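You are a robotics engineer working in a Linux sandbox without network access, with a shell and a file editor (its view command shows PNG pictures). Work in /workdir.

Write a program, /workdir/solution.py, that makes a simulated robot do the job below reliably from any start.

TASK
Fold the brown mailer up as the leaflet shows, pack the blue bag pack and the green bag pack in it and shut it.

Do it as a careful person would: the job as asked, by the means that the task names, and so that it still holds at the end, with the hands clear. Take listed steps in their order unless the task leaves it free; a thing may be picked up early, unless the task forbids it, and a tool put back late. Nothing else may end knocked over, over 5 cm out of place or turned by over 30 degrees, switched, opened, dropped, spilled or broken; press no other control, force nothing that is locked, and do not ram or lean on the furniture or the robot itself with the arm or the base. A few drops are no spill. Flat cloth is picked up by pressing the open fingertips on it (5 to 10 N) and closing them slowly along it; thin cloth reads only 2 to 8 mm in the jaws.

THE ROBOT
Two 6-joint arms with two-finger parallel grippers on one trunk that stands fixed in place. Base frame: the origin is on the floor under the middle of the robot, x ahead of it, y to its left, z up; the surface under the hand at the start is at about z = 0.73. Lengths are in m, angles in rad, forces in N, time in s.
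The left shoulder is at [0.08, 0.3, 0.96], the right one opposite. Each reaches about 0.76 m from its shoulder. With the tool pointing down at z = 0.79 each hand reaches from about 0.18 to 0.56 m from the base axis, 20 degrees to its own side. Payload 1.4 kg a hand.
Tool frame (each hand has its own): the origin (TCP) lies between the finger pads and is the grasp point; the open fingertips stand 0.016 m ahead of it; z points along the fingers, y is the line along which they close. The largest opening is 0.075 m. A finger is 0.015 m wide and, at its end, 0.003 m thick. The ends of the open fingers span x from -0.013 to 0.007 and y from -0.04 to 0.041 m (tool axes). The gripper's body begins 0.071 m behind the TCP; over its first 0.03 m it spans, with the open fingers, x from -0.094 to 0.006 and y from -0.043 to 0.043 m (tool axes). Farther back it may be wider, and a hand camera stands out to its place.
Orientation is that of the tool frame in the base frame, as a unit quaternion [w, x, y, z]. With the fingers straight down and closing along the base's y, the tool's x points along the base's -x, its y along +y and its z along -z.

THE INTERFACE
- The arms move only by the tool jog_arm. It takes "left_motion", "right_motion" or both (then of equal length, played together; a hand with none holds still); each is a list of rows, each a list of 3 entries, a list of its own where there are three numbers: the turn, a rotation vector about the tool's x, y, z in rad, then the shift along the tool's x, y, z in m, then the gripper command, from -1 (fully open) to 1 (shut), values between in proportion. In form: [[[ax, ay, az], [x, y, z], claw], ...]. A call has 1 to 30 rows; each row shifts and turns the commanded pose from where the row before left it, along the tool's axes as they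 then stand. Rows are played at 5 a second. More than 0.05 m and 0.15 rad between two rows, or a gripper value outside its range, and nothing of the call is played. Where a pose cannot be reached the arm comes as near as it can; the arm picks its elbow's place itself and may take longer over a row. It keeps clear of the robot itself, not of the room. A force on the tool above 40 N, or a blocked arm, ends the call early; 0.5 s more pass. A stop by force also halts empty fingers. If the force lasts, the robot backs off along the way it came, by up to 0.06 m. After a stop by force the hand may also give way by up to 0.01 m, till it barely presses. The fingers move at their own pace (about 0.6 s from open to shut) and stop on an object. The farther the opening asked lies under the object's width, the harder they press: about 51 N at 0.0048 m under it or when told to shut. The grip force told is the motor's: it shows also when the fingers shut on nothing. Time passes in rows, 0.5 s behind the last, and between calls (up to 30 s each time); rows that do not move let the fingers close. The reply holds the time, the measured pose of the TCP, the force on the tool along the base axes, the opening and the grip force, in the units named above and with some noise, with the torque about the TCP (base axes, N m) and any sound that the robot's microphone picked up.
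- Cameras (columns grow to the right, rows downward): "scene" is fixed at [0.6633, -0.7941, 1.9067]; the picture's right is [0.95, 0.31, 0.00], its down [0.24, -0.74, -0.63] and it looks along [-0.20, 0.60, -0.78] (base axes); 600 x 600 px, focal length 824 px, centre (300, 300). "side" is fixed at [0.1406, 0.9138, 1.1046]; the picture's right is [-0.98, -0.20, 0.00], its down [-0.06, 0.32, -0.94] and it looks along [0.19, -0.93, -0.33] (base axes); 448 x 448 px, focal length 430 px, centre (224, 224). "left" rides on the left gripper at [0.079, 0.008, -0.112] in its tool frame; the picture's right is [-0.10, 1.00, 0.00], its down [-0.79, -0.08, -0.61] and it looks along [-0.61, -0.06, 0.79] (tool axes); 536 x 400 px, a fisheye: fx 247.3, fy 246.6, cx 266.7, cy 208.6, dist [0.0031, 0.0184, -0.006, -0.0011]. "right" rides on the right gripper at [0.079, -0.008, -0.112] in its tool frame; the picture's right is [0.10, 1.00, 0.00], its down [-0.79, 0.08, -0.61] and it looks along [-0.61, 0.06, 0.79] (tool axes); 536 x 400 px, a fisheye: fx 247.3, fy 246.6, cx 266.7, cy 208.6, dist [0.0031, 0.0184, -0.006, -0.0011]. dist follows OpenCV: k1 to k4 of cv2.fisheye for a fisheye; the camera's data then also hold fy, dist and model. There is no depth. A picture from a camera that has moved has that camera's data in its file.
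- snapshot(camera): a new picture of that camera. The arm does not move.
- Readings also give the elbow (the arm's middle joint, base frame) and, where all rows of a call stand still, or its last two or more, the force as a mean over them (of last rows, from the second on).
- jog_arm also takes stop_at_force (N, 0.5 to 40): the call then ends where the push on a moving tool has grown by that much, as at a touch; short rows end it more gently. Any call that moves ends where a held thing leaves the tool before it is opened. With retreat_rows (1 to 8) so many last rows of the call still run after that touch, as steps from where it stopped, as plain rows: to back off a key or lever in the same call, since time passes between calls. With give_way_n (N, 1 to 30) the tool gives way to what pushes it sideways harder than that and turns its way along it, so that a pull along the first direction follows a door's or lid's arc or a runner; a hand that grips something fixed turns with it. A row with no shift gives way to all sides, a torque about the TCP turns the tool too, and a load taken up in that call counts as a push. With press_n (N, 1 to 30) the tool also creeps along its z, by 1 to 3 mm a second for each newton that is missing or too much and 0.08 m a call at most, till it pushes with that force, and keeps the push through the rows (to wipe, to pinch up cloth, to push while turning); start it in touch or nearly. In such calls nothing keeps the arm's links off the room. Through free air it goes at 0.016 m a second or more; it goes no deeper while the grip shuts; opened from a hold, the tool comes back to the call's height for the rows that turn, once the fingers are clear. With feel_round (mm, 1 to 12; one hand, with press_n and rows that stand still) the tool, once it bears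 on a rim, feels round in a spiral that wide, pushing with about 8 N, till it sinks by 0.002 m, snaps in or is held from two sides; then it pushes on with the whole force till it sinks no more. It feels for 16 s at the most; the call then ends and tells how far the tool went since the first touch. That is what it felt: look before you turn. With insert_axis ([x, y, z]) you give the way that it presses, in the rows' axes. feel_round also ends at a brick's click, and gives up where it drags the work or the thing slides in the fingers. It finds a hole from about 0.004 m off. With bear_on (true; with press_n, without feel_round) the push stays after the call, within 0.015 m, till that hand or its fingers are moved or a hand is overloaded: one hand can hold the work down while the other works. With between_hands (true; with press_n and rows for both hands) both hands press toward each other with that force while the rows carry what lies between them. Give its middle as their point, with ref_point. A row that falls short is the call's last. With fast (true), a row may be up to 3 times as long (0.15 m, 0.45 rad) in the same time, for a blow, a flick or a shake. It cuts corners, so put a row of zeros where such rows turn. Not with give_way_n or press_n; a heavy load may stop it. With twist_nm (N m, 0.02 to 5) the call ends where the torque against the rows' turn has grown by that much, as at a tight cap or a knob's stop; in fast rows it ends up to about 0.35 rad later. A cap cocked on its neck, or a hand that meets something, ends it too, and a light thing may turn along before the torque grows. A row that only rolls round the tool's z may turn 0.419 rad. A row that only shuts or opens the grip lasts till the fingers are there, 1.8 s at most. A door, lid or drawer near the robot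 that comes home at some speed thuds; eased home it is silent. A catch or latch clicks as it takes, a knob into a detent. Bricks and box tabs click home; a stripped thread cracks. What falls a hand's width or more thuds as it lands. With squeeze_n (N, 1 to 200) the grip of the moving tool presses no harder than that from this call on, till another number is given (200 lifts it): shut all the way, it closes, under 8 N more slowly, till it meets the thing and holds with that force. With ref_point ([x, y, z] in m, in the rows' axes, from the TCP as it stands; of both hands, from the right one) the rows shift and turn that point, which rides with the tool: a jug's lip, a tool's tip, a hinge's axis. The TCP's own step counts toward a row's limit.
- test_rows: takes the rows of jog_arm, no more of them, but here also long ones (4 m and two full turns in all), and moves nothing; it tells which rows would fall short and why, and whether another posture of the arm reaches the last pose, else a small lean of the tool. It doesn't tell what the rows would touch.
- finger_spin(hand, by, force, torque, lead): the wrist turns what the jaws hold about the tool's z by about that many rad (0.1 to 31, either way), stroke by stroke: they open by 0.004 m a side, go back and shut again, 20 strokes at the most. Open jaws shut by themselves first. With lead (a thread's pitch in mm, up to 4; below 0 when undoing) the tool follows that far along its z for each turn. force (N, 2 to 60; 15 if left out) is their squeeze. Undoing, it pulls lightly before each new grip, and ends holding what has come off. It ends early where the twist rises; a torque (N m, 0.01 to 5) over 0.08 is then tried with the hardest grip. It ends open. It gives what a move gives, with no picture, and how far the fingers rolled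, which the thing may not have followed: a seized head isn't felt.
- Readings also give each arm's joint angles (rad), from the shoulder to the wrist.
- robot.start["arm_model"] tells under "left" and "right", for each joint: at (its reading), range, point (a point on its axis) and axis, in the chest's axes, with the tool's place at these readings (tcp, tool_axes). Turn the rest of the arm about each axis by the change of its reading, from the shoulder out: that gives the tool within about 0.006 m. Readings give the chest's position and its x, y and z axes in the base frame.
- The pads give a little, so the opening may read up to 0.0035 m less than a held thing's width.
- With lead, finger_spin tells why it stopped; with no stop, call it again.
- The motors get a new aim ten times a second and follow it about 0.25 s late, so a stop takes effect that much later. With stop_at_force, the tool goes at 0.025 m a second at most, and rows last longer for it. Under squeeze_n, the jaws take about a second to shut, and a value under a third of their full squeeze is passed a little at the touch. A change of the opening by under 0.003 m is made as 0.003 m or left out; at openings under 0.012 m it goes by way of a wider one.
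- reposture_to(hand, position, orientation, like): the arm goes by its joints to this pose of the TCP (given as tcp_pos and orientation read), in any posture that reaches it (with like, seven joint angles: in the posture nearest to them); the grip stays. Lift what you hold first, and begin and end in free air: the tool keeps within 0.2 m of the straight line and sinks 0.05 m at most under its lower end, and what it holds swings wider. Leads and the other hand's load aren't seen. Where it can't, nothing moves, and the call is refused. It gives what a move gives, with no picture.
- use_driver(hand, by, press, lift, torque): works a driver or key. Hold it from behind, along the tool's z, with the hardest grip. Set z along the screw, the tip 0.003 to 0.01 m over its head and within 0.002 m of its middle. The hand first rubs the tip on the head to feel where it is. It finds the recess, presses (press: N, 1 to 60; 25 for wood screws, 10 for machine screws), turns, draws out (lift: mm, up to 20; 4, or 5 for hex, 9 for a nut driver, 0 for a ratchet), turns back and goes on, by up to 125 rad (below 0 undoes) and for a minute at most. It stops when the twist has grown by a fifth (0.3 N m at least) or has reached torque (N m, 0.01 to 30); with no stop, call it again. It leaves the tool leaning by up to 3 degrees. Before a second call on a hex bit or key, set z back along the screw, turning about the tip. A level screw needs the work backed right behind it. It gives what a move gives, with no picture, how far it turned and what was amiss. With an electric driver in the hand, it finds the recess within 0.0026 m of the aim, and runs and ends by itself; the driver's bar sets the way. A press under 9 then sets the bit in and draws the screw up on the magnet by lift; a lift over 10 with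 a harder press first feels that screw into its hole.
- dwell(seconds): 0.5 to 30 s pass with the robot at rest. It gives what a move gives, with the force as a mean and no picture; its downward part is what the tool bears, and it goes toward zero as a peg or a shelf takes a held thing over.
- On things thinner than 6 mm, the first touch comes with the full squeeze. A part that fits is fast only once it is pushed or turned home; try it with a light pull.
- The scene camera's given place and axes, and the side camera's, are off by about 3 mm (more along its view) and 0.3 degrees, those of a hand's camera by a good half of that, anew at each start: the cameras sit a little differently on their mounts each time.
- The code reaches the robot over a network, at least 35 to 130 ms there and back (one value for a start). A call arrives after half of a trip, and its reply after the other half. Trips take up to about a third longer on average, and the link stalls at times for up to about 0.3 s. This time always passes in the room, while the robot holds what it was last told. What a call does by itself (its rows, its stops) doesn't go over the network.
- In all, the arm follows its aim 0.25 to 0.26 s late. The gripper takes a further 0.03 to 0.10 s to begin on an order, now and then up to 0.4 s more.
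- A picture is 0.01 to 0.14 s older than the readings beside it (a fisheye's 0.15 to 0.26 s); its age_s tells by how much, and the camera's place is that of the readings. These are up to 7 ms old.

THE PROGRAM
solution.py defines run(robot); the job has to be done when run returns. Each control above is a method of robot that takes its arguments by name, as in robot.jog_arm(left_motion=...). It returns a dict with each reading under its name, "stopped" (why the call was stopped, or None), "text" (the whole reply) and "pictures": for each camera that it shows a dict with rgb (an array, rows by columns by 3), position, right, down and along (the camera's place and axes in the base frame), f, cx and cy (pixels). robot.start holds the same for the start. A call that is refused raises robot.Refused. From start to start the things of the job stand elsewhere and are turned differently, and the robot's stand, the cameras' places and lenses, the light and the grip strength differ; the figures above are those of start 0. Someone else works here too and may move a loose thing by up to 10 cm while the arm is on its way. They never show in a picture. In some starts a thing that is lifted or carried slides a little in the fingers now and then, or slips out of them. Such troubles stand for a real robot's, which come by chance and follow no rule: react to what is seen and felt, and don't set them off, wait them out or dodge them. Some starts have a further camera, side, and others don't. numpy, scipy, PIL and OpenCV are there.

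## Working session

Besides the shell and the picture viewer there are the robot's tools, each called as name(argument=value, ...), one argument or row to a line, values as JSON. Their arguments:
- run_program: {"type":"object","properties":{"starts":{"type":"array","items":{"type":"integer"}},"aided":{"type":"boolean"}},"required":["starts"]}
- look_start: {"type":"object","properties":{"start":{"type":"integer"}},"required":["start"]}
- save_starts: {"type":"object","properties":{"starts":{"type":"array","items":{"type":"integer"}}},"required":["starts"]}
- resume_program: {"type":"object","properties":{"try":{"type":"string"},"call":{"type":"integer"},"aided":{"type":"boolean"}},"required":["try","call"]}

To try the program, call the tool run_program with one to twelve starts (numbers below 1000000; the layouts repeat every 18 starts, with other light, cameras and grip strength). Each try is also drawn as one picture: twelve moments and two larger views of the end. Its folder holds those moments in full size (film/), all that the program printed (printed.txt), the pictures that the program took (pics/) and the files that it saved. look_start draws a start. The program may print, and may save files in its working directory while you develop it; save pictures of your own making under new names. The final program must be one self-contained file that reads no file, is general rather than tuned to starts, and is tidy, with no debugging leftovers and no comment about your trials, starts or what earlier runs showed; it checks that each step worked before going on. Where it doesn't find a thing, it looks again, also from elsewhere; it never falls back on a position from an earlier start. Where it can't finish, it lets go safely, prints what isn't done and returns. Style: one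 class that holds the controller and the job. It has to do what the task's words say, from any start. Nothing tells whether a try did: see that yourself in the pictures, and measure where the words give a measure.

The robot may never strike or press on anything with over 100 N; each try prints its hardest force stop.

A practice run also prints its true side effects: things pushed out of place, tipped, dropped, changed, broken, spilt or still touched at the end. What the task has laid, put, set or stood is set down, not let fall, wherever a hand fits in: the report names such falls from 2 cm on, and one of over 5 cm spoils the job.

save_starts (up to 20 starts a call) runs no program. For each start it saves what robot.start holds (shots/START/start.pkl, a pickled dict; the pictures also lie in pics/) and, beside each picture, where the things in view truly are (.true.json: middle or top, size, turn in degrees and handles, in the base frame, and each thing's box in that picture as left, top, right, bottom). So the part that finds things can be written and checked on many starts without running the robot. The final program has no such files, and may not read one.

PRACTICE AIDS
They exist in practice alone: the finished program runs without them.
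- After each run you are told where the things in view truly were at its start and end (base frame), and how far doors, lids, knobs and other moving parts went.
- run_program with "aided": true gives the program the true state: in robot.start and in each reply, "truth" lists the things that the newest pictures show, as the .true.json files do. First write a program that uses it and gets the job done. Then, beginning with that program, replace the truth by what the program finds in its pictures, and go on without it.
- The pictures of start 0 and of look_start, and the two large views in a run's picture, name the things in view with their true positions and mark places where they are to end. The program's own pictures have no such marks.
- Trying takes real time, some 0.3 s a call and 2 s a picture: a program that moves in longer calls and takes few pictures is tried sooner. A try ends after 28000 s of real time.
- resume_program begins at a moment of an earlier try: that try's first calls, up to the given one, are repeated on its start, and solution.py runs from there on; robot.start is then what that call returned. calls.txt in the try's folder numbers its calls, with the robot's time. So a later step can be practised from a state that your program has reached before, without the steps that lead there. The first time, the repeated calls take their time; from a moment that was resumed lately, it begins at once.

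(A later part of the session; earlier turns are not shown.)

```bash
cd /workdir; cat src/0_head.py src/1_arm.py
```

```text
"""Fold the brown mailer, pack the two bag packs in it and shut it.

The job is described in millimetres and degrees in the mailer's own frame: the origin lies
on the table under the middle of the base, X points to the lid, Y to the left of it, Z up.
The arms are described in metres and radians in the robot's base frame.
"""
from types import SimpleNamespace

import cv2
import numpy as np

LEFT, RIGHT = 1, -1
NAME = {LEFT: 'left', RIGHT: 'right'}
DEG = np.pi / 180
TABLE = 0.730
DOWN = np.diag([-1.0, 1.0, -1.0])

# Arm: the six moving joints, their stiffness, and the lag that friction and sag give them.
JOINTS = [0, 1, 3, 4, 5, 6]
STIFFNESS = np.array([80, 80, 80, 10, 10, 10.0])
FRICTION = np.array([0.43, 1.5, 1.0, 0.7, 0.72, 0.85]) * DEG
SAG = np.array([0, -0.3, 0, 0, 0, 0]) * DEG
MID_POSTURE = np.array([0.5, 0.8, 1.3, 0.7, 1.6, 0])

# Errors of an arm, as expected value and spread: joint offsets (6), shift and tilt of the
# shoulder (3 + 3), shift and tilt of the camera (3 + 3), backlash (6), joint scale (6).
ERROR_MEAN = np.r_[np.array([0, 1.1, 0, 0, 0, 0]) * DEG, -0.003, 0, 0, 0, -DEG, 0, np.zeros(6),
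                   np.array([0.2, 0.1, 0.1, 0.2, 0.2, 0.15]) * DEG, 0, 0.005, 0.001, -0.004, -0.004, -0.002]
ERROR_SPREAD = np.r_[np.array([0.6, 0.6, 0.7, 3.5, 1.2, 3]) * DEG, 0.02, 0.008, 0.005, np.array([0.3, 0.3, 0.5]) * DEG,
                     0.0014, 0.0014, 0.0025, [0.25 * DEG] * 3, [0.06 * DEG] * 3, [0.12 * DEG] * 3, [0.003] * 6]


def rot(vector):
    return cv2.Rodrigues(np.array(vector, float))[0]


def rotvec(R):
    v = np.array([R[2, 1] - R[1, 2], R[0, 2] - R[2, 0], R[1, 0] - R[0, 1]]) / 2
    sine, cosine = np.linalg.norm(v), (np.trace(R) - 1) / 2
    if sine < 1e-6:
        return v if cosine > 0 else cv2.Rodrigues(R)[0].ravel()
    return v * np.arctan2(sine, cosine) / sine


def quaternion_matrix(q):
    q = np.array(q, float) / np.linalg.norm(q)
    K = np.cross(np.eye(3), q[1:])
    return np.eye(3) + 2 * q[0] * K + 2 * K @ K


def spin(degrees):
    return rot([0, 0, degrees * DEG])


def wrap(degrees):
    return (degrees + 180) % 360 - 180


def attitude(heel, roll=0, pitch=0):
    """A hand that points down, its heel toward the given azimuth, then rolled and pitched."""
    return spin(heel) @ rot([roll * DEG, 0, 0]) @ rot([0, pitch * DEG, 0]) @ DOWN


def fingertip(side=0, width=0):
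    """The end of one finger (side +-1) or the point between both, in the tool's frame."""
    return np.array([0.5, side * (width / 2 + 1), 16.0])


def panel_table():
    """name: (parent, point on the crease, axis of the fold, outline when flat)."""
    table = {
        'base': (None, None, None, [(-54, -93), (54, -93), (54, 93), (-54, 93)]),
        'front': ('base', (-54, 0), (0, 1), [(-113, -90), (-54, -90), (-54, 90), (-113, 90)]),
        'back': ('base', (54, 0), (0, -1), [(54, -90), (113, -90), (113, 90), (54, 90)]),
        'lid': ('back', (113, 0), (0, -1), [(113, -82), (217.4, -82), (217.4, 82), (113, 82)]),
        'tuck': ('lid', (217.4, 0), (0, -1), [(217.4, -78), (253, -78), (265, -73), (269.5, -62),
                                              (269.5, 62), (265, 73), (253, 78), (217.4, 78)])}
    ear = [(57, 90), (111, 90), (110, 116), (95, 140), (60, 140), (57.5, 137)]
    wing = [(113.5, 82), (210.5, 82), (192, 132.5), (158, 132.5), (142, 122), (129, 110), (120, 98)]
    for side in (LEFT, RIGHT):
        for name, parent, crease, outline in (
                ('front ear', 'front', 90, [(-x, y) for x, y in ear[::-1]]),
                ('back ear', 'back', 90, ear),
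                ('outer', 'base', 93, [(-55.5, 93), (55.5, 93), (55.5, 152.5), (-55.5, 152.5)]),
                ('top', ('outer', side), 152.5, [(-51.5, 152.5), (51.5, 152.5), (51.5, 159), (-51.5, 159)]),
                ('inner', ('top', side), 159, [(-51.5, 159), (51.5, 159), (49, 217), (-49, 217)]),
                ('wing', 'lid', 82, wing)):
            table[name, side] = (parent, (0, side * crease), (side, 0),
                                 [(x, side * y) for x, y in outline[::side]])
    return table


def rim_points(outline, step=6):
    """Points along an outline, corners included, and the outward normal at each."""
    points, normals = [], []
    corners = np.c_[outline, np.zeros(len(outline))]
    for a, b in zip(corners, np.roll(corners, -1, 0)):
        count = int(np.linalg.norm(b - a) / step) + 1
        points += [a + (b - a) * i / count for i in range(count)]
        normals += [np.cross(b - a, [0, 0, 1]) / np.linalg.norm(b - a) * (i > 0) for i in range(count)]
    return np.array(points), np.array(normals)


def panel_poses(angles):
    """Turn and shift that take each panel from the flat blank to its folded place."""
    poses = {'base': (np.eye(3), np.array([0, 0, 1.5]))}
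    for name, (parent, crease, axis, _) in list(PANELS.items())[1:]:
        (R, t), fold, crease = poses[parent], rot(np.r_[axis, 0] * angles[name] * DEG), np.r_[crease, 0]
        poses[name] = R @ fold, R @ (crease - fold @ crease) + t
    return poses


def flat_shape(points, margin=0):
    """Which points (X, Y) lie on the flat blank, grown by a margin."""
    image = np.zeros((700, 700), np.uint8)
    for *_, outline in PANELS.values():
        cv2.fillPoly(image, [np.round(np.add(outline, 350)).astype(np.int32)], 1)
    image = cv2.morphologyEx(image, cv2.MORPH_CLOSE, np.ones((5, 5)))
    depth = cv2.distanceTransform(image, cv2.DIST_L2, 5) - cv2.distanceTransform(1 - image, cv2.DIST_L2, 5)
    index = np.clip(np.round(points[..., :2] + 350), 0, 699).astype(int)
    return depth[index[..., 1], index[..., 0]] > -margin


def project(view, points):
    """Pixels of points given in mm in the base frame, with z counted from the table."""
    x, y, z = np.moveaxis((points - view.origin) @ view.axes, -1, 0)
    lens = view.lens
    if lens.get('model') == 'fisheye':
        radius = np.hypot(x, y) + 1e-9
        angle = np.minimum(np.arctan2(radius, z), 1.6)
        scale = angle * np.polyval([*lens['dist'][::-1], 1], angle ** 2) / radius
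    else:
        scale = 1 / np.maximum(z, 1)
    return np.stack([lens['cx'] + lens['f'] * x * scale, lens['cy'] + lens.get('fy', lens['f']) * y * scale], -1)


def pixel_rays(view, step):
    """The direction, near enough, in which every few pixels look."""
    lens = view.lens
    v, u = np.mgrid[step // 2:view.light.shape[0]:step, step // 2:view.light.shape[1]:step]
    x, y = (u - lens['cx']) / lens['f'], (v - lens['cy']) / lens['f']
    radius = np.hypot(x, y) + 1e-9
    angle = radius if lens.get('model') == 'fisheye' else np.arctan(radius)
    return np.stack([x / radius * np.sin(angle), y / radius * np.sin(angle), np.cos(angle)], -1) @ view.axes.T


def sample(image, pixels):
    """The image at pixels (rows x columns x 2), NaN outside it."""
    return cv2.remap(image, pixels.astype(np.float32), None, cv2.INTER_LINEAR, borderValue=(np.nan,) * 4)


def silhouette(view, rims):
    """The pixels that the panels with these rims cover."""
    cover = np.zeros(view.light.shape, np.float32)
    for polygon in np.split(project(view, rims), np.cumsum([len(rim[0]) for rim in RIMS.values()])[:-1]):
        cv2.fillPoly(cover, [np.clip(polygon * 8, -1e5, 1e5).astype(np.int32)], 1, shift=3)
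    return cover


def plan_grid(step, near, far, left, height=0):
    x, y = np.meshgrid(np.arange(near, far, step), np.arange(-left, left + 1, step), indexing='ij')
    return np.stack([x, y, np.full(x.shape, height)], -1).astype(float)


def jacobian(function, x, steps):
    """The value, and its change for one step of each variable."""
    value = function(x)
    return value, np.array([(function(x + step * 0.01) - value) * 100 for step in np.diag(steps)]).T


PANELS = panel_table()
RIMS = {name: rim_points(panel[3]) for name, panel in PANELS.items()}
PACK_TINT = {'blue': np.array([-0.5, 0, 0.5]), 'green': np.array([-1, 2, -1]) / 3}
BLANK_MIDDLE = np.array([55.0, 0, 0])
SURVEY_TURNS = [(0, 0, -10), (-65, -30, -10), (75, 30, -10), (75, -30, 0), (30, 0, -40), (-50, 40, -30), (-85, 0, -30)]


class Trouble(Exception):
    """A step did not go as planned."""


class MailerJob:
    def __init__(self, robot):
        self.robot = robot
        self.reading = robot.start
        self.links, self.command, self.width, self.target, self.aim = {}, {}, {}, {}, {}
        self.heading, self.load, self.error, self.sightings = {}, {}, {}, {}
        for hand, name in NAME.items():
            self.links[hand] = self.measure_links(robot.start['arm_model'][name])
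            self.error[hand] = ERROR_MEAN.copy()
            self.sightings[hand] = []
            self.width[hand] = 75.0
            self.rest_here(hand)
        self.sounds, self.packs = [], {}
        self.place = np.zeros(3)
        self.mirror, self.holder = 1, None
        self.angle = dict.fromkeys(PANELS, 0.0)

    # ------------------------------------------------------------------ kinematics

    def measure_links(self, model):
        chest = np.array([0, 0, 0.96])
        axes = np.array(model['axis'])[JOINTS]
        links = dict(at=np.array(model['at'])[JOINTS], range=np.array(model['range'])[JOINTS],
                     points=np.array(model['point'])[JOINTS] + chest,
                     axes=axes / np.linalg.norm(axes, axis=1)[:, None],
                     tcp=np.array(model['tcp']) + chest, tool=rot(rotvec(np.array(model['tool_axes']).T)))
        posture = np.array([0, 0.5, 1.5, 1.0, np.pi / 2, 0])
        p, R, points, axes = self.chain(links, posture)
        along = np.linalg.lstsq(np.c_[axes[4], -axes[5]], points[5] - points[4], rcond=None)[0][0]
        wrist = points[4] + axes[4] * along
        plane = np.r_[points[1:4], [wrist]] @ [1, 0, 1j] - points[0, 0]
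        links.update(posture=posture, wrist=R.T @ (wrist - p), shoulder=plane[0], bones=np.diff(plane),
                     pitch=np.arctan2(R[0, 2], -R[2, 2]),
                     signs=np.sign([axes[0, 2], *-axes[1:4, 1], axes[4, 0], -axes[5, 2]]))
        return links

    @staticmethod
    def chain(links, q):
        """The tool's nominal pose, and a point on each joint's axis with its direction."""
        R, t, points, axes = np.eye(3), np.zeros(3), [], []
        for point, axis, turn in zip(links['points'], links['axes'], q - links['at']):
            points.append(R @ point + t)
            axes.append(R @ axis)
            step = rot(axis * turn)
            R, t = R @ step, t + R @ (point - step @ point)
        return R @ links['tcp'] + t, R @ links['tool'], np.array(points), np.array(axes)

    @staticmethod
    def unchain(links, p, R):
        """Joint angles for a nominal pose, elbow up; too far a pose overstretches the elbow."""
        wrist = p + R @ links['wrist']
        out = wrist[:2] - links['points'][0, :2]
        azimuth = np.arctan2(out[1], out[0])
        M = rot([0, 0, -azimuth]) @ R
        roll, pitch = np.arcsin(np.clip(M[1, 2], -1, 1)), np.arctan2(M[0, 2], -M[2, 2])
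        twist = attitude(0, roll / DEG).T @ rot([0, pitch, 0]) @ M
        pitch -= links['pitch']
        upper, fore, offset = links['bones']
        span = complex(np.hypot(*out), wrist[2]) - links['shoulder'] - offset * np.exp(1j * pitch)
        a, b = abs(upper), abs(fore)
        cosine = max((abs(span) ** 2 - a * a - b * b) / (2 * a * b), -1)
        elbow = np.arccos(cosine) if cosine < 1 else -np.sqrt(2 * cosine - 2)
        lift = np.angle(span) + np.arctan2(b * np.sin(elbow), a + b * np.cos(elbow))
        first, second = lift - np.angle(upper), lift - elbow - np.angle(fore)
        turns = [azimuth, first, second - first, pitch - second, roll, np.arctan2(twist[1, 0], twist[0, 0])]
        return links['posture'] + links['signs'] * turns

    def true_pose(self, hand, angles, error=None):
        e = self.error[hand] if error is None else error
        links = self.links[hand]
        p, R = self.chain(links, angles + e[:6] + e[24:] * (angles - MID_POSTURE))[:2]
        tilt, root = rot(e[9:12]), links['points'][0]
        return tilt @ (p - root) + root + e[6:9], tilt @ R

    def angles_for(self, hand, p, R):
        e, links = self.error[hand], self.links[hand]
        tilt, root = rot(e[9:12]), links['points'][0]
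        q = self.unchain(links, tilt.T @ (p - root - e[6:9]) + root, tilt.T @ R)
        return (q - e[:6] + e[24:] * MID_POSTURE) / (1 + e[24:])

    def slack(self, hand, angles):
        """How far the nearest joint is from its end stop."""
        low, high = self.links[hand]['range'].T
        return min((angles - low).min(), (high - angles).min())

    def balls(self, hand, angles, width):
        """Spheres (x, y, z above the table, radius; mm) that cover the hand and the arm."""
        p, R, points, _ = self.chain(self.links[hand], angles)
        finger = np.array([(0, 1, 12, 6), (-5, 2, 3, 11), (-10, 3, -8, 16), (-18, 5, -22, 23),
                           (-45, 7, -35, 21), (-15, 9, -47, 22), (-78, 9, -46, 21)]) + [0, width / 2, 0, 0]
        half = np.vstack([finger, [(-18, 22, -72, 26), (-70, 22, -72, 26)]])
        tool = np.vstack([half, half * [1, -1, 1, 1], [(-44, 0, z, 31) for z in (-110, -145, -180)],
                          [(20, 0, -120, 10), (50, 0, -120, 10), (83, 8 * hand, -119, 18)]])
        wrist = R @ [-44, 0, -167]
        shoulder, elbow, pitch, roll = (points[1:5] - p) * 1000
        motor = (roll - wrist) / np.linalg.norm(roll - wrist)
        limbs = [(wrist + 35 * motor, wrist + 72 * motor, 2, 38), (pitch, wrist + 45 * motor, 2, 40),
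                 (elbow, pitch, 7, 38), (shoulder, elbow, 7, 42)]
        balls = np.vstack([np.c_[tool[:, :3] @ R.T, tool[:, 3]]] +
                          [np.c_[np.linspace(a, b, count), [radius] * count] for a, b, count, radius in limbs])
        p_true, R_true = self.true_pose(hand, angles)
        balls[:, :3] = balls[:, :3] @ R @ R_true.T + (p_true - [0, 0, TABLE]) * 1000
        return balls

    def posture(self, hand, leg):
        return self.angles_for(hand, leg['p'] - leg['R'] @ leg['by'], leg['R'])

    def ease(self, hand, leg):
        """How comfortably the arm reaches a leg's end, clear of its stand: above 0.2 is good."""
        angles = self.posture(hand, leg)
        x, y, z, radius = self.balls(hand, angles, leg['width'] or 0)[:-7].T
        stand = np.linalg.norm(np.clip([x - 166, np.abs(y) - 430, np.abs(z - 90) - 35], 0, None), axis=0) - radius
        return min(self.slack(hand, angles), angles[2] - 0.25, stand.min() / 100)

    def read_joints(self, hand):
        return np.array(self.reading[NAME[hand] + '_joint angles'])[JOINTS]

    def read_pose(self, hand):
        return (np.array(self.reading[NAME[hand] + '_tcp_pos']),
                quaternion_matrix(self.reading[NAME[hand] + '_orientation']))

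    def read_width(self, hand):
        return self.reading[NAME[hand] + '_grip_width'] * 1000

    def sensed_pose(self, hand, q=None, lag=None, error=None):
        """Where the tool truly is, from the motors' angles and the way they are pulled."""
        if q is None:
            q = self.read_joints(hand)
            lag = self.target[hand] - q
        e = self.error[hand] if error is None else error
        return self.true_pose(hand, q - e[18:24] * np.tanh(lag / (0.6 * FRICTION)), e)

    # ---------------------------------------------------------------------- motion

    def rest_here(self, hand):
        """The robot has taken the measured pose as its command."""
        self.command[hand] = self.read_pose(hand)
        self.target[hand] = self.read_joints(hand)
        self.aim[hand] = self.read_joints(hand)
        self.heading[hand] = np.zeros(6)
        self.load[hand] = np.zeros(6)

    def frame(self, place=None):
        """Axes and origin of the mailer's frame; mirrored work has its Y reversed."""
        x, y, turn = self.place if place is None else place
        return spin(turn) * [1, self.mirror, 1], np.array([x / 1000, y / 1000, TABLE])

    def leg(self, point, turn, width=None, by=fingertip(), push=(0, 0, 0), at=None,
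            pace=20, rows=None, place=None):
        """One straight move of the tool point `by` to `point`, pushing with `push` through `at`."""
        axes, origin = self.frame(place)
        flip = np.array([1, self.mirror, 1])
        R = axes @ (attitude(*turn) if len(np.shape(turn)) == 1 else turn) * flip
        by = by * flip / 1000
        p = axes @ point / 1000 + origin
        force = axes @ push
        lever = R @ by + (0 if at is None else axes @ np.subtract(at, point) / 1000)
        return dict(p=p, R=R, width=width, by=by, load=np.r_[force, np.cross(lever, force)],
                    pace=pace / 1000, rows=rows)

    def route(self, hand, legs):
        """Joint angles, opening and load for each row along the legs."""
        angles, width, load = self.aim[hand], self.width[hand], self.load[hand]
        steps = []
        for leg in legs:
            p0, R0 = self.true_pose(hand, angles)
            by, turn = leg['by'], rotvec(R0.T @ leg['R'])
            shift = leg['p'] - p0 - R0 @ by
            width = width if leg['width'] is None else leg['width']
            first, last = angles, self.posture(hand, leg)
            rows = leg['rows'] or int(max(np.linalg.norm(shift) / leg['pace'],
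                                          np.abs(last - first).max() / (5 * leg['pace']))) + 1
            for t in np.arange(1, rows + 1) / rows:
                if leg.get('swing'):
                    angles = first + (last - first) * t
                else:
                    R = R0 @ rot(turn * t)
                    angles = self.angles_for(hand, p0 + R0 @ by + shift * t - R @ by, R)
                steps.append((angles, width, load + (leg['load'] - load) * t))
            load = leg['load']
        return steps

    def go(self, legs, rest=0, **options):
        """Play the legs of one hand or both, allowing for the joints' friction and give."""
        routes = {hand: self.route(hand, way if isinstance(way, list) else [way]) for hand, way in legs.items()}
        count = max(map(len, routes.values())) + rest
        if any(self.slack(hand, step[0]) < -0.05 for hand in routes for step in routes[hand]):
            self.out_of_reach(routes)
        rows = {hand: [] for hand in routes}
        for i in range(count):
            poses = {hand: self.lead(hand, *steps[min(i, len(steps) - 1)]) for hand, steps in routes.items()}
            parts = 1 + int(max(max(np.linalg.norm(p - self.command[hand][0]) / 0.048,
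                                    np.linalg.norm(rotvec(self.command[hand][1].T @ R)) / 0.145)
                                for hand, (p, R) in poses.items()))
            for left in range(parts, 0, -1):
                for hand, (p, R) in poses.items():
                    p0, R0 = self.command[hand]
                    shift, turn = (p - p0) / left, rotvec(R0.T @ R) / left
                    rows[hand].append([turn.tolist(), (R0.T @ shift).tolist(), 1 - self.width[hand] / 37.5])
                    self.command[hand] = (p0 + shift, R0 @ rot(turn))
        for i in range(0, len(rows[hand]), 30):
            self.send({hand: rows[hand][i:i + 30] for hand in rows}, options)

    def out_of_reach(self, routes):
        raise Trouble('a pose is out of reach')

    def lead(self, hand, angles, width, load):
        """The pose to command so that the arm comes to `angles` and bears `load` there."""
        links = self.links[hand]
        self.heading[hand] = np.clip(self.heading[hand] + (angles - self.aim[hand]) / (0.15 * DEG), -1, 1)
        p, _, points, axes = self.chain(links, angles)
        torque = np.cross(axes, p - points) @ load[:3] + axes @ load[3:]
        target = angles + self.heading[hand] * (FRICTION + self.error[hand][18:24]) + SAG + torque / STIFFNESS
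        self.target[hand] = np.clip(target, links['range'][:, 0] + 0.01, links['range'][:, 1] - 0.01)
        self.aim[hand], self.width[hand], self.load[hand] = angles, float(width), load
        return self.chain(links, self.target[hand])[:2]

    def send(self, rows, options):
        reply = self.robot.jog_arm(**{NAME[hand] + '_motion': rows[hand] for hand in rows}, **options)
        self.take(reply)
        short = [key for key in reply if 'out of reach' in key]
        if reply['stopped'] or short:
            for hand in rows:
                self.rest_here(hand)
            raise Trouble(reply['stopped'] or short[0])

    def take(self, reply):
        self.reading = reply
        self.sounds += [str(value) for key, value in reply.items() if 'sound' in key or 'hear' in key]

    def wait(self, seconds):
        self.take(self.robot.dwell(seconds=seconds))

    def where(self, hand, by=fingertip()):
        """A tool point's place in the mailer's frame."""
        axes, origin = self.frame()
        p, R = self.sensed_pose(hand)
        return axes.T @ (p + R @ (by * [1, self.mirror, 1]) / 1000 - origin) * 1000

    def spot(self, point, turn, width=None, **more):
        """A leg to a place given in the base frame, in mm, with z counted from the table."""
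        mirror, self.mirror = self.mirror, 1
        leg = self.leg(point, turn, width, place=(0, 0, 0), **more)
        self.mirror = mirror
        return leg

    def free(self, point, turn, width=None, **more):
        """Such a leg through free air, made joint by joint."""
        return dict(self.spot(point, turn, width, pace=35, **more), swing=True)

    def aside(self, hand, width=None):
        return self.free((300, hand * 400, 190), (0,), width)

    def park(self, *hands):
        self.go({hand: self.aside(hand) for hand in hands})
```

```bash
cd /workdir; cat src/2_sight.py
```

```text
    # ----------------------------------------------------------------------- sight

    def picture(self, camera):
        """A picture with its camera's pose, its colours as shares of brightness, and what blocks it."""
        lens = self.robot.snapshot(camera=camera)['pictures'][camera]
        rgb = cv2.GaussianBlur(lens['rgb'].astype(np.float32), (0, 0), 0.7)
        total = rgb.sum(2) + 40
        view = SimpleNamespace(lens=lens, light=total / 3, tint=rgb / total[..., None],
                               warmth=(rgb[..., 0] - rgb[..., 2]) / total,
                               origin=(np.array(lens['position']) - [0, 0, TABLE]) * 1000,
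                               axes=np.array([lens['right'], lens['down'], lens['along']]).T)
        for hand, name in NAME.items():
            if name == camera:
                p, R = self.read_pose(hand)
                q = self.read_joints(hand)
                view.arm = hand, q, self.target[hand] - q, R.T @ (lens['position'] - p), R.T @ view.axes
                view.origin, view.axes = self.camera_pose(*view.arm)
        rays = pixel_rays(view, 4)
        ground = view.origin - rays * view.origin[2] / np.minimum(rays[..., 2:], -0.01)
        bench = (np.abs(ground[..., :2] - [450, 0]) < [250, 480]).all(-1)
        clear, bench = (cv2.resize(np.float32(mask), rgb.shape[1::-1]) > 0.6
                        for mask in (~self.blocked(view.origin, rays), bench))
        view.clear = np.float32(clear & (view.light > 30))
        table = np.percentile(np.r_[view.warmth[bench & clear], 0], 25)
        view.card = np.float32(np.clip((view.warmth - table - 0.075) / 0.025, -1, 1) * view.clear)
        return view

    def camera_pose(self, hand, q, lag, offset, axes, error=None):
        e = self.error[hand] if error is None else error
        p, R = self.sensed_pose(hand, q, lag, e)
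        return (p + R @ (offset + axes @ e[12:15]) - [0, 0, TABLE]) * 1000, R @ axes @ rot(e[15:18])

    def blocked(self, origin, rays):
        """Which rays from a camera meet the arms or the robot's stand."""
        balls = np.vstack([self.balls(hand, self.read_joints(hand), self.read_width(hand)) for hand in NAME]) - [*origin, 0]
        x, y, z, radius = balls[np.linalg.norm(balls[:, :3], axis=1) > balls[:, 3] + 5].T
        along = np.clip(rays @ [x, y, z], 0, None)
        hidden = (x ** 2 + y ** 2 + z ** 2 - along ** 2 < (radius + 3) ** 2).any(-1)
        for height in (50, 90, 130):
            level = origin + rays * min(height - origin[2], 0) / np.minimum(rays[..., 2:], -0.01)
            hidden |= (level[..., 0] < 175) & (np.abs(level[..., 1]) < 440)
        return hidden

    @staticmethod
    def plan_view(view, grid, image):
        """An image's values at the points of a grid, less their median; NaN where they are hidden."""
        pixels = project(view, grid)
        values, hidden = sample(image, pixels), ~(sample(view.clear, pixels) > 0.5)
        values[hidden] = np.nan
        return values if hidden.all() else values - np.nanmedian(values, axis=(0, 1))

    @staticmethod
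    def card_map(views, grid):
        """Summed over the views: +1 where a point shows brown card, -1 where it does not, 0 where it is hidden."""
        return sum(np.nan_to_num(sample(view.card, project(view, grid))) for view in views)

    @staticmethod
    def rims(place, angles):
        """Points along all panels' edges in the base frame, with their outward and face normals."""
        turn, parts = spin(place[2]), []
        for name, (R, t) in panel_poses(angles).items():
            points, outward = RIMS[name]
            R = turn @ R
            parts.append((points @ R.T + turn @ t + [*place[:2], 0], outward @ R.T, np.tile(R[:, 2], (len(points), 1))))
        return [np.vstack(part) for part in zip(*parts)]

    def find_edges(self, view, place, angles, reach):
        """Where the outline that the mailer should show against the table is really seen."""
        points, outward, face = self.rims(place, angles)
        eye = view.origin - points
        shift = -1.5 * np.sign((eye * outward).sum(1) * (eye * face).sum(1))[:, None]
        middle, pixels = project(view, points), project(view, points + shift * face)
        along = project(view, points + np.cross(face, outward)) - middle
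        normal = along[:, ::-1] * [1, -1] / (np.linalg.norm(along, axis=1, keepdims=True) + 1e-9)
        normal *= np.sign(((project(view, points + outward) - middle) * normal).sum(1, keepdims=True))
        scale = view.lens['f'] / np.linalg.norm(eye, axis=1, keepdims=True)
        beyond = pixels[:, None] + (normal * np.maximum(3 * scale, 2))[:, None] * np.array([[1], [1.6], [2.2]])
        bare = (sample(silhouette(view, points), beyond) < 0.5) & (sample(view.clear, beyond) > 0.5)
        index = np.flatnonzero(bare.all(1) & outward.any(1))
        grain = np.maximum(1.2 * scale[index], 1)
        pixels, normal = pixels[index], normal[index]
        if not len(index):
            return index, shift[index], pixels, normal, np.zeros(0, bool)
        steps = np.arange(-reach - 1.5, reach + 1.6, 0.5)
        lines = pixels[:, None] + (normal * grain)[:, None] * steps[:, None]
        warmth, light = sample(view.warmth, lines), sample(view.light, lines)
        drop = np.nan_to_num(warmth[:, :-4] - warmth[:, 4:]) * (light[:, 4:] > 35)
        peak = drop[:, 1:-1].argmax(1) + 1
        before, top, after = (drop[np.arange(len(peak)), peak + i] for i in (-1, 0, 1))
        offset = steps[peak + 2] + np.clip((before - after) / np.minimum(before - 2 * top + after, -1e-6) / 4, -0.5, 0.5)
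        return index, shift[index], pixels + normal * grain * offset[:, None], normal / grain, top > 0.03

    def fit_outline(self, scene, spread, reaches):
        """Fit the variables of `scene`, which gives views, place and angles, to the edges seen.

        Returns the variables, the share of the outline that agrees, and its length in points."""
        x = np.zeros(len(spread))
        for reach in reaches:
            views, place, angles = scene(x)
            edges = [self.find_edges(view, place, angles, reach) for view in views]
            strong = np.concatenate([edge[4] for edge in edges])

            def misses(x):
                views, place, angles = scene(x)
                points, _, face = self.rims(place, angles)
                return np.concatenate([((project(view, points[index] + shift * face[index]) - seen) * normal).sum(1)
                                       for view, (index, shift, seen, normal, _) in zip(views, edges)])

            miss, slope = jacobian(misses, x, spread)
            prior, step = 1 + reach ** 2 / 10, np.zeros(len(x))
            for _ in range(4):
                weighted = slope.T * strong / (1 + ((miss + slope @ step) / max(0.6, reach / 5)) ** 2)
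                step = -np.linalg.solve(weighted @ slope + prior * np.eye(len(x)), weighted @ miss + prior * x / spread)
            x = x + step * spread
        agree = strong & (np.abs(misses(x)) < 1.5)
        return x, agree.sum() / max(len(agree), 1), len(agree)

    def fit_place(self, views, place, reaches, loose=()):
        """Refine the mailer's place, and the angles of the `loose` panels."""
        def scene(x):
            return views, place + x[:3], {**self.angle, **{n: self.angle[n] + d for n, d in zip(loose, x[3:])}}

        x, share, count = self.fit_outline(scene, np.array([10, 10, 4] + [5] * len(loose), float), reaches)
        return (*scene(x)[1:], share, count)

    @staticmethod
    def search(grid, layers, turns):
        """Best place and turn for square patterns on their maps, and its share of the top score."""
        size = len(layers[0][1])
        best = (-np.inf,)
        for turn in turns:
            matrix = cv2.getRotationMatrix2D((size // 2, size // 2), float(turn), 1)
            scores = sum(cv2.matchTemplate(np.float32(image), cv2.warpAffine(np.float32(pattern), matrix, (size, size)),
                                           cv2.TM_CCORR) for image, pattern in layers)
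            _, score, _, (column, row) = cv2.minMaxLoc(scores)
            best = max(best, (score, *grid[row + size // 2, column + size // 2, :2], turn))
        return np.array(best[1:], float), best[0] / sum(np.abs(pattern).sum() for _, pattern in layers)

    def search_flat(self, views):
        """The place at which the flat blank best covers the card seen in the views."""
        grid, patch = plan_grid(6, -150, 1050, 600), plan_grid(6, -300, 301, 300)
        card = self.card_map(views, grid)
        return self.search(grid, [(card, flat_shape(patch) * 2.0 - flat_shape(patch, 30))], range(-180, 180, 4))[0]

    def search_near(self, views):
        """The place, within a push of the known one, at which the mailer best lies on the card seen."""
        points, outward, _ = self.rims(np.zeros(3), self.angle)
        points = (points - 5 * outward)[::4]
        shifts = plan_grid(8, -144, 145, 144).reshape(-1, 1, 3) + [*self.place[:2], 0]
        best = (-np.inf,)
        for turn in self.place[2] + np.arange(-60, 61, 5):
            cards = [self.card_map([view], shifts + points @ spin(turn).T) for view in views]
            scores = sum(np.minimum(card, 3 * card).sum(1) for card in cards)
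            best = max(best, (scores.max(), *shifts[scores.argmax(), 0, :2], turn))
        return np.array(best[1:])

    def search_fold(self, views, name, others=range(0, 121, 8)):
        """The angle at which a panel best explains the card seen; where several do, the nearest to the known one."""
        def score(angle):
            rims = self.rims(self.place, {**self.angle, name: angle})[0]
            area = sum((silhouette(view, rims) * view.card).sum() *
                       (np.linalg.norm(view.origin - rims[0]) / view.lens['f']) ** 2 for view in views)
            return area - 12 * abs(angle - self.angle[name])

        return float(max([self.angle[name], *others], key=score))

    def search_pack(self, name, view, near=None):
        """A pack's place and how well it matches: a coloured band between two white ends."""
        if near is None:
            step, grid, turns = 4, plan_grid(4, 80, 850, 680, 13), range(0, 180, 6)
        else:
            step, turns = 1.5, near[2] + np.arange(-20, 21, 2)
            grid = plan_grid(step, -130, 130, 130, 17) + [*near[:2], 0]
        strength = self.plan_view(view, grid, view.tint) @ PACK_TINT[name]
        colour = np.nan_to_num(np.clip((strength - 0.035) / 0.015, -1, 1))
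        white = np.nan_to_num(np.clip(self.plan_view(view, grid, np.log(view.light)) / 0.3, -1, 1))
        x, y, _ = np.abs(np.moveaxis(plan_grid(step, -72, 73, 72), -1, 0))
        band, ring, ends = (x < 38) & (y < 27.5), (x < 46) & (y < 35), (x > 40) & (x < 56) & (y < 26)
        return self.search(grid, [(colour, band * 2.0 - ring), (white, ends * 0.7)], turns)

    def fit_camera(self, view, reaches):
        """The view as it must have been taken for the mailer to lie at its known place."""
        def scene(x):
            turn, moved = rot(x[3:] * DEG), SimpleNamespace(**vars(view))
            moved.origin, moved.axes = view.origin + x[:3], turn @ view.axes
            return [moved], self.place, self.angle

        x, share, count = self.fit_outline(scene, np.array([15, 15, 10, 4, 4, 4.0]), reaches)
        return scene(x)[0][0], share, count
```

```bash
cd /workdir; cat src/3_survey.py src/5_walls.py
```

```text
    # ---------------------------------------------------------------------- survey

    def find_room(self, views):
        """How far ahead the leaflet stands, from the brown drawings on it; sets the working depth."""
        grid = plan_grid(4, self.place[0], 1000, 400)
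        on_blank = flat_shape((grid - [*self.place[:2], 0]) @ spin(self.place[2]), 25)
        brown = cv2.erode(np.uint8(self.card_map(views, grid) > 0.5), np.ones((3, 3))) & ~on_blank
        rows = np.flatnonzero(np.cumsum(brown.sum(1)) > 12)
        self.limit = grid[rows[0], 0, 0] - 20 if len(rows) else self.blank_middle()[0] + 260
        self.depth = float(np.interp(self.limit, (640, 690, 800, 840), (400, 435, 435, 465)))

    def blank_middle(self):
        return self.place[:2] + spin(self.place[2])[:2] @ BLANK_MIDDLE

    def find_blank(self):
        """Set the flat blank's place from new pictures; if it is hidden, move the arms and look again."""
        for y in (400, 520, 250, 400):
            views = [self.picture('scene')]
            place, _, share, count = self.fit_place(views, self.search_flat(views), (8, 5, 3, 2, 2))
            self.report('blank', place, share, count)
            if share > 0.6 and count > 100:
                self.place = place
                return views
            self.go({hand: self.free((300, hand * y, 230), (0,)) for hand in NAME}, rest=2)
        raise Trouble('the flat mailer is not found')

    def calibrate(self, hand, turns):
        """Learn an arm's errors from pictures of the blank, taken with the hand in several attitudes."""
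        x, y = self.blank_middle()
        x, y = np.clip(x - 20, 340, self.limit - 190), y + hand * 30
        azimuth = np.arctan2(y - hand * 300, x - 80) / DEG
        self.sightings[hand] = []
        for heel, roll, pitch in turns:
            legs = [self.free(np.array([x, y, 100]) - back * spin(azimuth)[:, 0],
                              (azimuth + hand * heel * share, hand * roll * share, pitch), 75)
                    for share in (1, 0.8, 0.6, 0.4) for back in (0, 40, 80, 120, 160)]
            self.go({hand: next((leg for leg in legs if self.ease(hand, leg) > 0.15), legs[-1])}, rest=4)
            view = self.picture(NAME[hand])
            seen, share, count = self.fit_camera(view, (30, 20, 12, 8, 5, 3, 2, 2) if len(self.sightings[hand]) < 2 else (12, 8, 5, 3, 2, 2))
            self.report('camera', seen.origin - view.origin, rotvec(seen.axes @ view.axes.T) / DEG, share, count)
            if share > 0.6 and count > 60:
                self.sightings[hand].append((view.arm, seen.origin, seen.axes))
                self.refit_arm(hand)
        self.park(hand)
        return len(self.sightings[hand]) > 0.7 * len(turns)

    def refit_arm(self, hand):
        """Fit the arm's errors to its sightings; straight ahead of its shoulder it reads nearly true."""
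        ahead = np.array([0.4, hand * 0.3, 0.85])
        q = self.unchain(self.links[hand], ahead, DOWN)

        def misses(error):
            parts = [(error - ERROR_MEAN) / ERROR_SPREAD, (self.true_pose(hand, q, error)[0] - ahead) / 0.004]
            for arm, origin, axes in self.sightings[hand]:
                p, R = self.camera_pose(*arm, error)
                parts += [(p - origin) / 0.7, rotvec(R @ axes.T) / (0.2 * DEG)]
            return np.concatenate(parts)

        for _ in range(2):
            miss, slope = jacobian(misses, self.error[hand], ERROR_SPREAD)
            self.error[hand] = self.error[hand] - ERROR_SPREAD * np.linalg.lstsq(slope, miss, rcond=None)[0]

    def calibrate_arms(self, turns):
        """Calibrate both arms against the scene camera; repeat it if the blank was moved meanwhile."""
        for _ in range(3):
            before = self.place
            good = [self.calibrate(hand, turns) for hand in NAME]
            self.find_blank()
            if all(good) and np.abs(self.place - before).max() < 2:
                return
        raise Trouble('the hand cameras do not agree with the scene camera')

    def drag_blank(self, goal):
        """Press the blank with both hands and slide it toward `goal`."""
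        grid = plan_grid(10, -110, 270, 210).reshape(-1, 3)
        grid = grid[flat_shape(grid, -22)]
        places = np.linspace(self.place, goal, 13)
        halfway = grid @ spin(places[6, 2]).T + [*places[6, :2], 0]
        middle = halfway.mean(0)
        hover, stroke = {}, {}
        for hand in NAME:
            point = grid[np.argmin(np.hypot(1.5 * (halfway[:, 0] - self.depth - 10), halfway[:, 1] - middle[1] - hand * 170))]
            path = [spin(place[2]) @ point + [*place[:2], 3] for place in places]
            turn, press = (-hand * 65, 0, -25), np.array([0, 0, -8.0])
            hover[hand] = self.free(path[0] + [0, 0, 40], turn, 0)
            stroke[hand] = ([self.spot(path[0], turn, rows=5), self.spot(path[0], turn, push=press, rows=3)] +
                            [self.spot(b, turn, push=press + 4.5 * (b - a) / (np.linalg.norm(b - a) + 0.3), rows=1)
                             for a, b in zip(path, path[1:])] +
                            [self.spot(path[-1], turn, push=press, rows=2), self.spot(path[-1], turn, rows=2),
                             self.spot(path[-1] + [0, 0, 40], turn, rows=3), self.aside(hand)])
        self.go(hover)
        self.go(stroke)

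    def align_blank(self):
        """Bring the blank before the robot, its lid ahead and to one side."""
        side = LEFT if wrap(self.place[2]) > 0 else RIGHT
        goal = np.array([self.depth, -side * 40, side * 62])
        outline = np.vstack([points for points, _ in RIMS.values()])
        for _ in range(16):
            turn = wrap(goal[2] - self.place[2])
            if abs(turn) < 5 and np.abs(goal - self.place)[:2].max() < 18:
                self.mirror = side
                return
            heading = self.place[2] + np.clip(turn, -35, 35)
            shift = goal[:2] + spin(goal[2])[:2] @ BLANK_MIDDLE - self.blank_middle()
            x, y = self.blank_middle() + np.clip(shift, -70, 70) - spin(heading)[:2] @ BLANK_MIDDLE
            x = min(x, max(self.limit, self.depth + 225) - (outline @ spin(heading)[0]).max())
            self.drag_blank((x, y, heading))
            self.find_blank()
        raise Trouble('the mailer cannot be brought before the robot')

    # ----------------------------------------------------------------------- packs

    def find_pack(self, name, hand):
        """Search the table for a pack, first on one hand's side, and return its place."""
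        for side, x, y in ((hand, 420, 350), (hand, 290, 400), (hand, 450, 170), (-hand, 420, 350), (-hand, 290, 400)):
            self.go({side: self.free((x, side * y, 200), (0, 0, -8), 75), -side: self.aside(-side)}, rest=3)
            for camera in (NAME[side], 'scene'):
                place, score = self.search_pack(name, self.picture(camera))
                self.report('pack', name, place, score)
                if score > 0.62:
                    return place
        raise Trouble(f'the {name} pack is not found')

    def pack_grasp(self, hand, place):
        """The easiest attitude in which the jaws lie across a pack, and how easy it is."""
        return max((min(self.ease(hand, self.spot((*place[:2], z), (heel, 0, pitch), 75)) for z in (4, 70)) - abs(pitch) / 200,
                    (wrap(heel), 0, pitch)) for heel in (place[2], place[2] + 180) for pitch in (-20, -30))

    def grip_pack(self, name, hand, place):
        """Look at a pack from above it and close the jaws on it."""
        for _ in range(5):
            ease, turn = self.pack_grasp(hand, place)
            if ease < 0.1:
                self.draw_pack_in(hand, place)
                place = self.find_pack(name, hand)
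                continue
            self.go({hand: self.free((*place[:2], 70), turn, 75)}, rest=4)
            seen, score = self.search_pack(name, self.picture(NAME[hand]), place)
            self.report('near', name, seen, score)
            if score < 0.58:
                place = self.find_pack(name, hand)
                continue
            moved, place = np.hypot(*(seen - place)[:2]) > 20, seen
            if moved:
                continue
            turn = (turn[0] + wrap(2 * (place[2] - turn[0])) / 2, *turn[1:])
            point = np.r_[place[:2], 0]
            self.go({hand: [self.spot(point + [0, 0, 35], turn), self.spot(point + [0, 0, 5], turn, pace=7)]}, rest=1)
            self.go({hand: self.spot(point + [0, 0, 5], turn, 0, rows=7)}, squeeze_n=10)
            self.trace('gripped', hand)
            if 45 < self.read_width(hand) < 60:
                return point, turn
            self.go({hand: [self.spot(point + [0, 0, 5], turn, 75, rows=4), self.spot(point + [0, 0, 70], turn)]})
        raise Trouble(f'the {name} pack cannot be gripped')

    def draw_pack_in(self, hand, place):
        """Slide a pack that lies too far for a grip toward the shoulder, with the fingertips on it."""
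        heel = np.arctan2(place[1] - hand * 300, place[0] - 80) / DEG
        turn, top, pull = (heel, 0, -40), np.r_[place[:2], 17], -spin(heel)[:, 0]
        self.go({hand: self.free(top + [0, 0, 40], turn, 0)})
        self.go({hand: [self.spot(top, turn, pace=7), self.spot(top, turn, push=(0, 0, -5), rows=3),
                        self.spot(top + 70 * pull, turn, push=2 * pull - [0, 0, 5], pace=10),
                        self.spot(top + 70 * pull + [0, 0, 60], turn)]})

    def move_pack_aside(self, name, hand):
        """Lay a pack well to the side, where the folding does not reach it."""
        place = self.find_pack(name, hand)
        hand = LEFT if place[1] > 0 else RIGHT
        goal = np.array([self.depth - 25, hand * 470, 0])
        if any(np.hypot(*(goal - other)[:2]) < 130 for other in self.packs.values()):
            goal += [120, -hand * 40, 0]
        for _ in range(3):
            if abs(place[1]) > 400 and place[0] < goal[0] + 60:
                self.packs[name] = place
                return
            point, turn = self.grip_pack(name, hand, place)
            final = (0, 0, turn[2])
            self.go({hand: [self.spot(point + [0, 0, 15], turn, push=(0, 0, 0.5)), self.spot(goal + [0, 0, 15], final, push=(0, 0, 0.5)),
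                            self.spot(goal + [0, 0, 4], final, pace=7)]}, rest=1)
            self.trace('aside', hand)
            self.go({hand: [self.spot(goal + [0, 0, 4], final, 75, rows=4), self.spot(goal + [0, 0, 70], final)]},
                    rest=3, squeeze_n=200)
            place, score = self.search_pack(name, self.picture(NAME[hand]), goal * [1, 1, 0])
            self.report('laid', name, place, score)
            if score < 0.58:
                place = self.find_pack(name, hand)
        raise Trouble(f'the {name} pack cannot be moved aside')

    def prepare(self):
        self.park(LEFT, RIGHT)
        self.find_room(self.find_blank())
        self.calibrate_arms(SURVEY_TURNS[:3])
        self.move_pack_aside('blue', LEFT)
        self.move_pack_aside('green', RIGHT)
        self.park(LEFT, RIGHT)
        self.find_blank()
        self.align_blank()
        self.calibrate_arms(SURVEY_TURNS)
    # --------------------------------------------------------- front and back wall

    def on_wall(self, crease, along, radius, slope, lean, width=0, press=0, moment=0, **more):
        """Jaws on a wall whose crease lies at X = crease and which rises at `slope` from -X.

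        `press` keeps the crease on the table while `moment` bends the wall over the base."""
        point = (crease - radius * np.cos(slope * DEG), along, 1.5 + radius * np.sin(slope * DEG))
        through = (crease - np.sign(crease) * 1000 * moment / max(press, 1), np.clip(along, -90, 90), 0)
        return self.leg(point, (-90, 90 - slope, -lean), width, push=(0, 0, -press), at=through, **more)

    def start_front_wall(self):
        """One hand pinches the flat wall's edge up a little, the other slips under and folds it."""
        lifter, folder = self.mirror, -self.mirror
        inner, lower = fingertip(1, 75), fingertip(-1, 24)

        def lift(roll, width, push, height=6, rows=3):
            return self.leg((-42, 45, height), (-90, roll, -12), width, fingertip(1, 70 if width < 75 else 75),
                            push, rows=rows)

        def wedge(x, height=4.5, **more):
            return self.leg((x, -66, height), (-90, 66, 0), 26, lower, **more)

        self.go({lifter: dict(lift(3.3, 75, (0, 0, 0), 70, None), swing=True),
                 folder: dict(wedge(-150, 70), swing=True)})
        self.go({lifter: [lift(3.3, 75, (0, 0, 0), 20), lift(3.3, 75, (0, 0, 0), rows=4)],
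                 folder: [wedge(-140, 22, rows=3), wedge(-135, 12, rows=3)]})
        self.go({lifter: lift(3.3, 75, (0, 0, -17), rows=4)})
        self.go({lifter: [lift(3.3, 60, (2, 0, -17), rows=5), lift(-6, 60, (2, 0, -17), rows=5)]}, squeeze_n=7)
        self.trace('pinch', lifter)
        self.go({lifter: lift(-8, 60, (2, 0, -17), rows=1), folder: wedge(-125, rows=3)})
        self.go({folder: wedge(-93, push=(1, 0, 0), rows=4)})
        self.trace('wedge', folder)
        self.go({folder: self.leg((-92.5, -66, 15.5), (-90, 66, 0), 0, rows=4)}, rest=2)
        self.go({folder: self.on_wall(-54, -66, 41, 28, 0, press=6, moment=0.35, rows=3)})
        self.trace('held', folder)
        self.go({lifter: [self.leg((-40, 45, 6), (-90, -6, -12), 75, inner, rows=3),
                          self.leg((-30, 45, 70), (-90, -15, -12), 75, inner), self.aside(lifter)]}, squeeze_n=200)
        self.go({folder: [self.on_wall(-54, -66, 41, slope, 0, press=7, moment=0.35) for slope in (45, 60, 75, 90)]})
        self.wait(8)
        self.trace('folded', folder)
        self.go({folder: [self.on_wall(-54, -66, 41, 70, 0, press=4, moment=0.2), self.on_wall(-54, -66, 41, 50, 0)]})
        self.carry(folder, -66, 41, 50, 0, (self.depth, -self.mirror * 30, self.mirror * 90))
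        self.go({folder: [self.on_wall(-54, -66, 41, 50, 0, 24, rows=3), self.on_wall(-54, -66, 100, 50, 0, 24)]})

    def take_front_wall(self, hand, along, lean):
        slope = self.angle['front']

        def jaws(radius, width, **more):
            return self.on_wall(-54, along + (radius - 32) * np.tan(lean * DEG), radius, slope, lean, width, **more)

        self.go({hand: dict(jaws(110, 44), swing=True)})
        self.go({hand: [jaws(75, 44), jaws(45, 30, pace=10), jaws(32, 26, pace=7), jaws(32, 0, rows=4)]})
        self.trace('taken', hand)
        if self.read_width(hand) < 1:
            raise Trouble('the front wall is not in the jaws')

    def carry(self, hand, along, radius, slope, lean, place, lift=4):
        """Slide the mailer to `place` by its front wall."""
        change = np.subtract(place, self.place)
        count = int(max(np.hypot(*change[:2]) / 30, abs(change[2]) / 8)) + 1
        self.go({hand: [self.on_wall(-54, along, radius + lift, slope, lean, place=self.place + change * i / count)
                        for i in range(count + 1)] + [self.on_wall(-54, along, radius, slope, lean, place=place, rows=2)]})
        self.place = np.array(place, float)

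    def start_back_wall(self):
        """One hand keeps the back wall flat while the other swings the base up by the front wall."""
        m = self.mirror
        holder, presser = -m, m
        along, lean = -25, 30

        def swung(angle, crease, pull=4.0):
            a, slope = angle * DEG, angle + crease
            hinge = np.array([54 - 108 * np.cos(a), along, 1.5 + 108 * np.sin(a)])
            point = hinge + 32 * np.array([-np.cos(slope * DEG), 0, np.sin(slope * DEG)])
            return self.leg(point, (-90, 90 - slope, -lean), 0, push=pull * np.array([np.sin(a), 0, np.cos(a)]), at=hinge)

        def press(back, force=0, **more):
            return self.leg((70 + 0.65 * back, -20, 4 + back), (-90, -33, 0), 0, push=(0, 0, -force), **more)

        self.take_front_wall(holder, along, lean)
        self.carry(holder, along, 32, 50, lean, (self.depth, -m * 70, m * 103))
        self.go({presser: [dict(press(80), swing=True), press(15), press(0, rows=3), press(0, 18, rows=5)]})
        self.trace('pressed', holder, presser)
        self.go({holder: [swung(angle, 50 - angle * 0.4) for angle in range(10, 81, 10)]})
        self.view({'front': 18, 'back': 80})
        self.trace('swung', holder, presser)
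        self.wait(25)
        self.trace('swung', holder, presser)
        self.go({holder: [swung(angle, 50 - angle * 0.4, max(angle - 40, 0) / 10) for angle in range(70, 39, -10)]})
        self.go({presser: [press(0, rows=3), press(80), self.aside(presser)]})
        self.go({holder: [swung(angle, 50 - angle * 0.4, 0) for angle in range(30, -1, -10)]})
        self.snap('scene')
        self.trace('down', holder)
        self.go({holder: [self.on_wall(-54, along, 32, slope, lean, press=8, moment=0.45) for slope in range(67, 148, 10)]})
        self.view({'front': 147})
        self.trace('over', holder)
        self.wait(25)
        self.go({holder: [self.on_wall(-54, along, 32, slope, lean, press=press, moment=press * 0.05)
                          for slope, press in ((135, 6), (120, 4), (105, 2), (90, 0))]})
        self.carry(holder, along, 32, 87, lean, (self.depth, -m * 100, m * 40))
        self.snap('scene')
        self.trace('carried', holder)
        self.mark('front')

    def raise_back_wall(self):
        m = self.mirror
        holder, folder = -m, m
        along, lean = -25, 30

        def fold(angle, width=0, back=0, **more):
            return self.on_wall(54, 120 + back * np.sin(50 * DEG), 34 + back * np.cos(50 * DEG), 180 - angle, 50, width, **more)

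        start = self.angle['back']
        self.go({folder: [dict(fold(start, 50, 110), swing=True), fold(start, 50, 50), fold(start, 40, 0, pace=10), fold(start, 0, rows=5)]})
        self.view()
        self.trace('ear', holder, folder)
        if self.read_width(folder) < 1:
            raise Trouble('the back ear is not in the jaws')
        self.go({holder: [self.on_wall(-54, along, 32, 87, lean, 30, rows=4),
                          self.on_wall(-54, along + 35, 95, 87, lean, 30), self.aside(holder)]})
        self.go({folder: [fold(angle, press=8, moment=0.4) for angle in (55, 65, 75)]})
        self.slide(folder, lambda place: fold(72, place=place), (self.depth, -m * 130, 0))
        self.snap('scene')
        self.trace('slid', folder)
        self.go({folder: [fold(angle, press=8, moment=0.45) for angle in range(87, 148, 10)]})
        self.view({'back': 147})
        self.trace('over', folder)
        self.wait(25)
        self.snap('scene')
        self.trace('over', folder)
        self.go({folder: [fold(angle, press=press, moment=press * 0.05) for angle, press in ((133, 6), (118, 4), (103, 2), (89, 0))]})
        self.slide(folder, lambda place: fold(89, place=place), (self.depth, 0, 0))
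        self.trace('back', folder)
        self.mark('back')
        self.go({folder: [fold(89, 30, rows=4), fold(89, 30, 70), self.aside(folder)]})
        self.trace('done')

    def slide(self, hand, grip, place):
        change = np.subtract(place, self.place)
        count = int(max(np.hypot(*change[:2]) / 30, abs(change[2]) / 8)) + 1
        self.go({hand: [grip(self.place + change * i / count) for i in range(count + 1)]})
        self.place = np.array(place, float)
```

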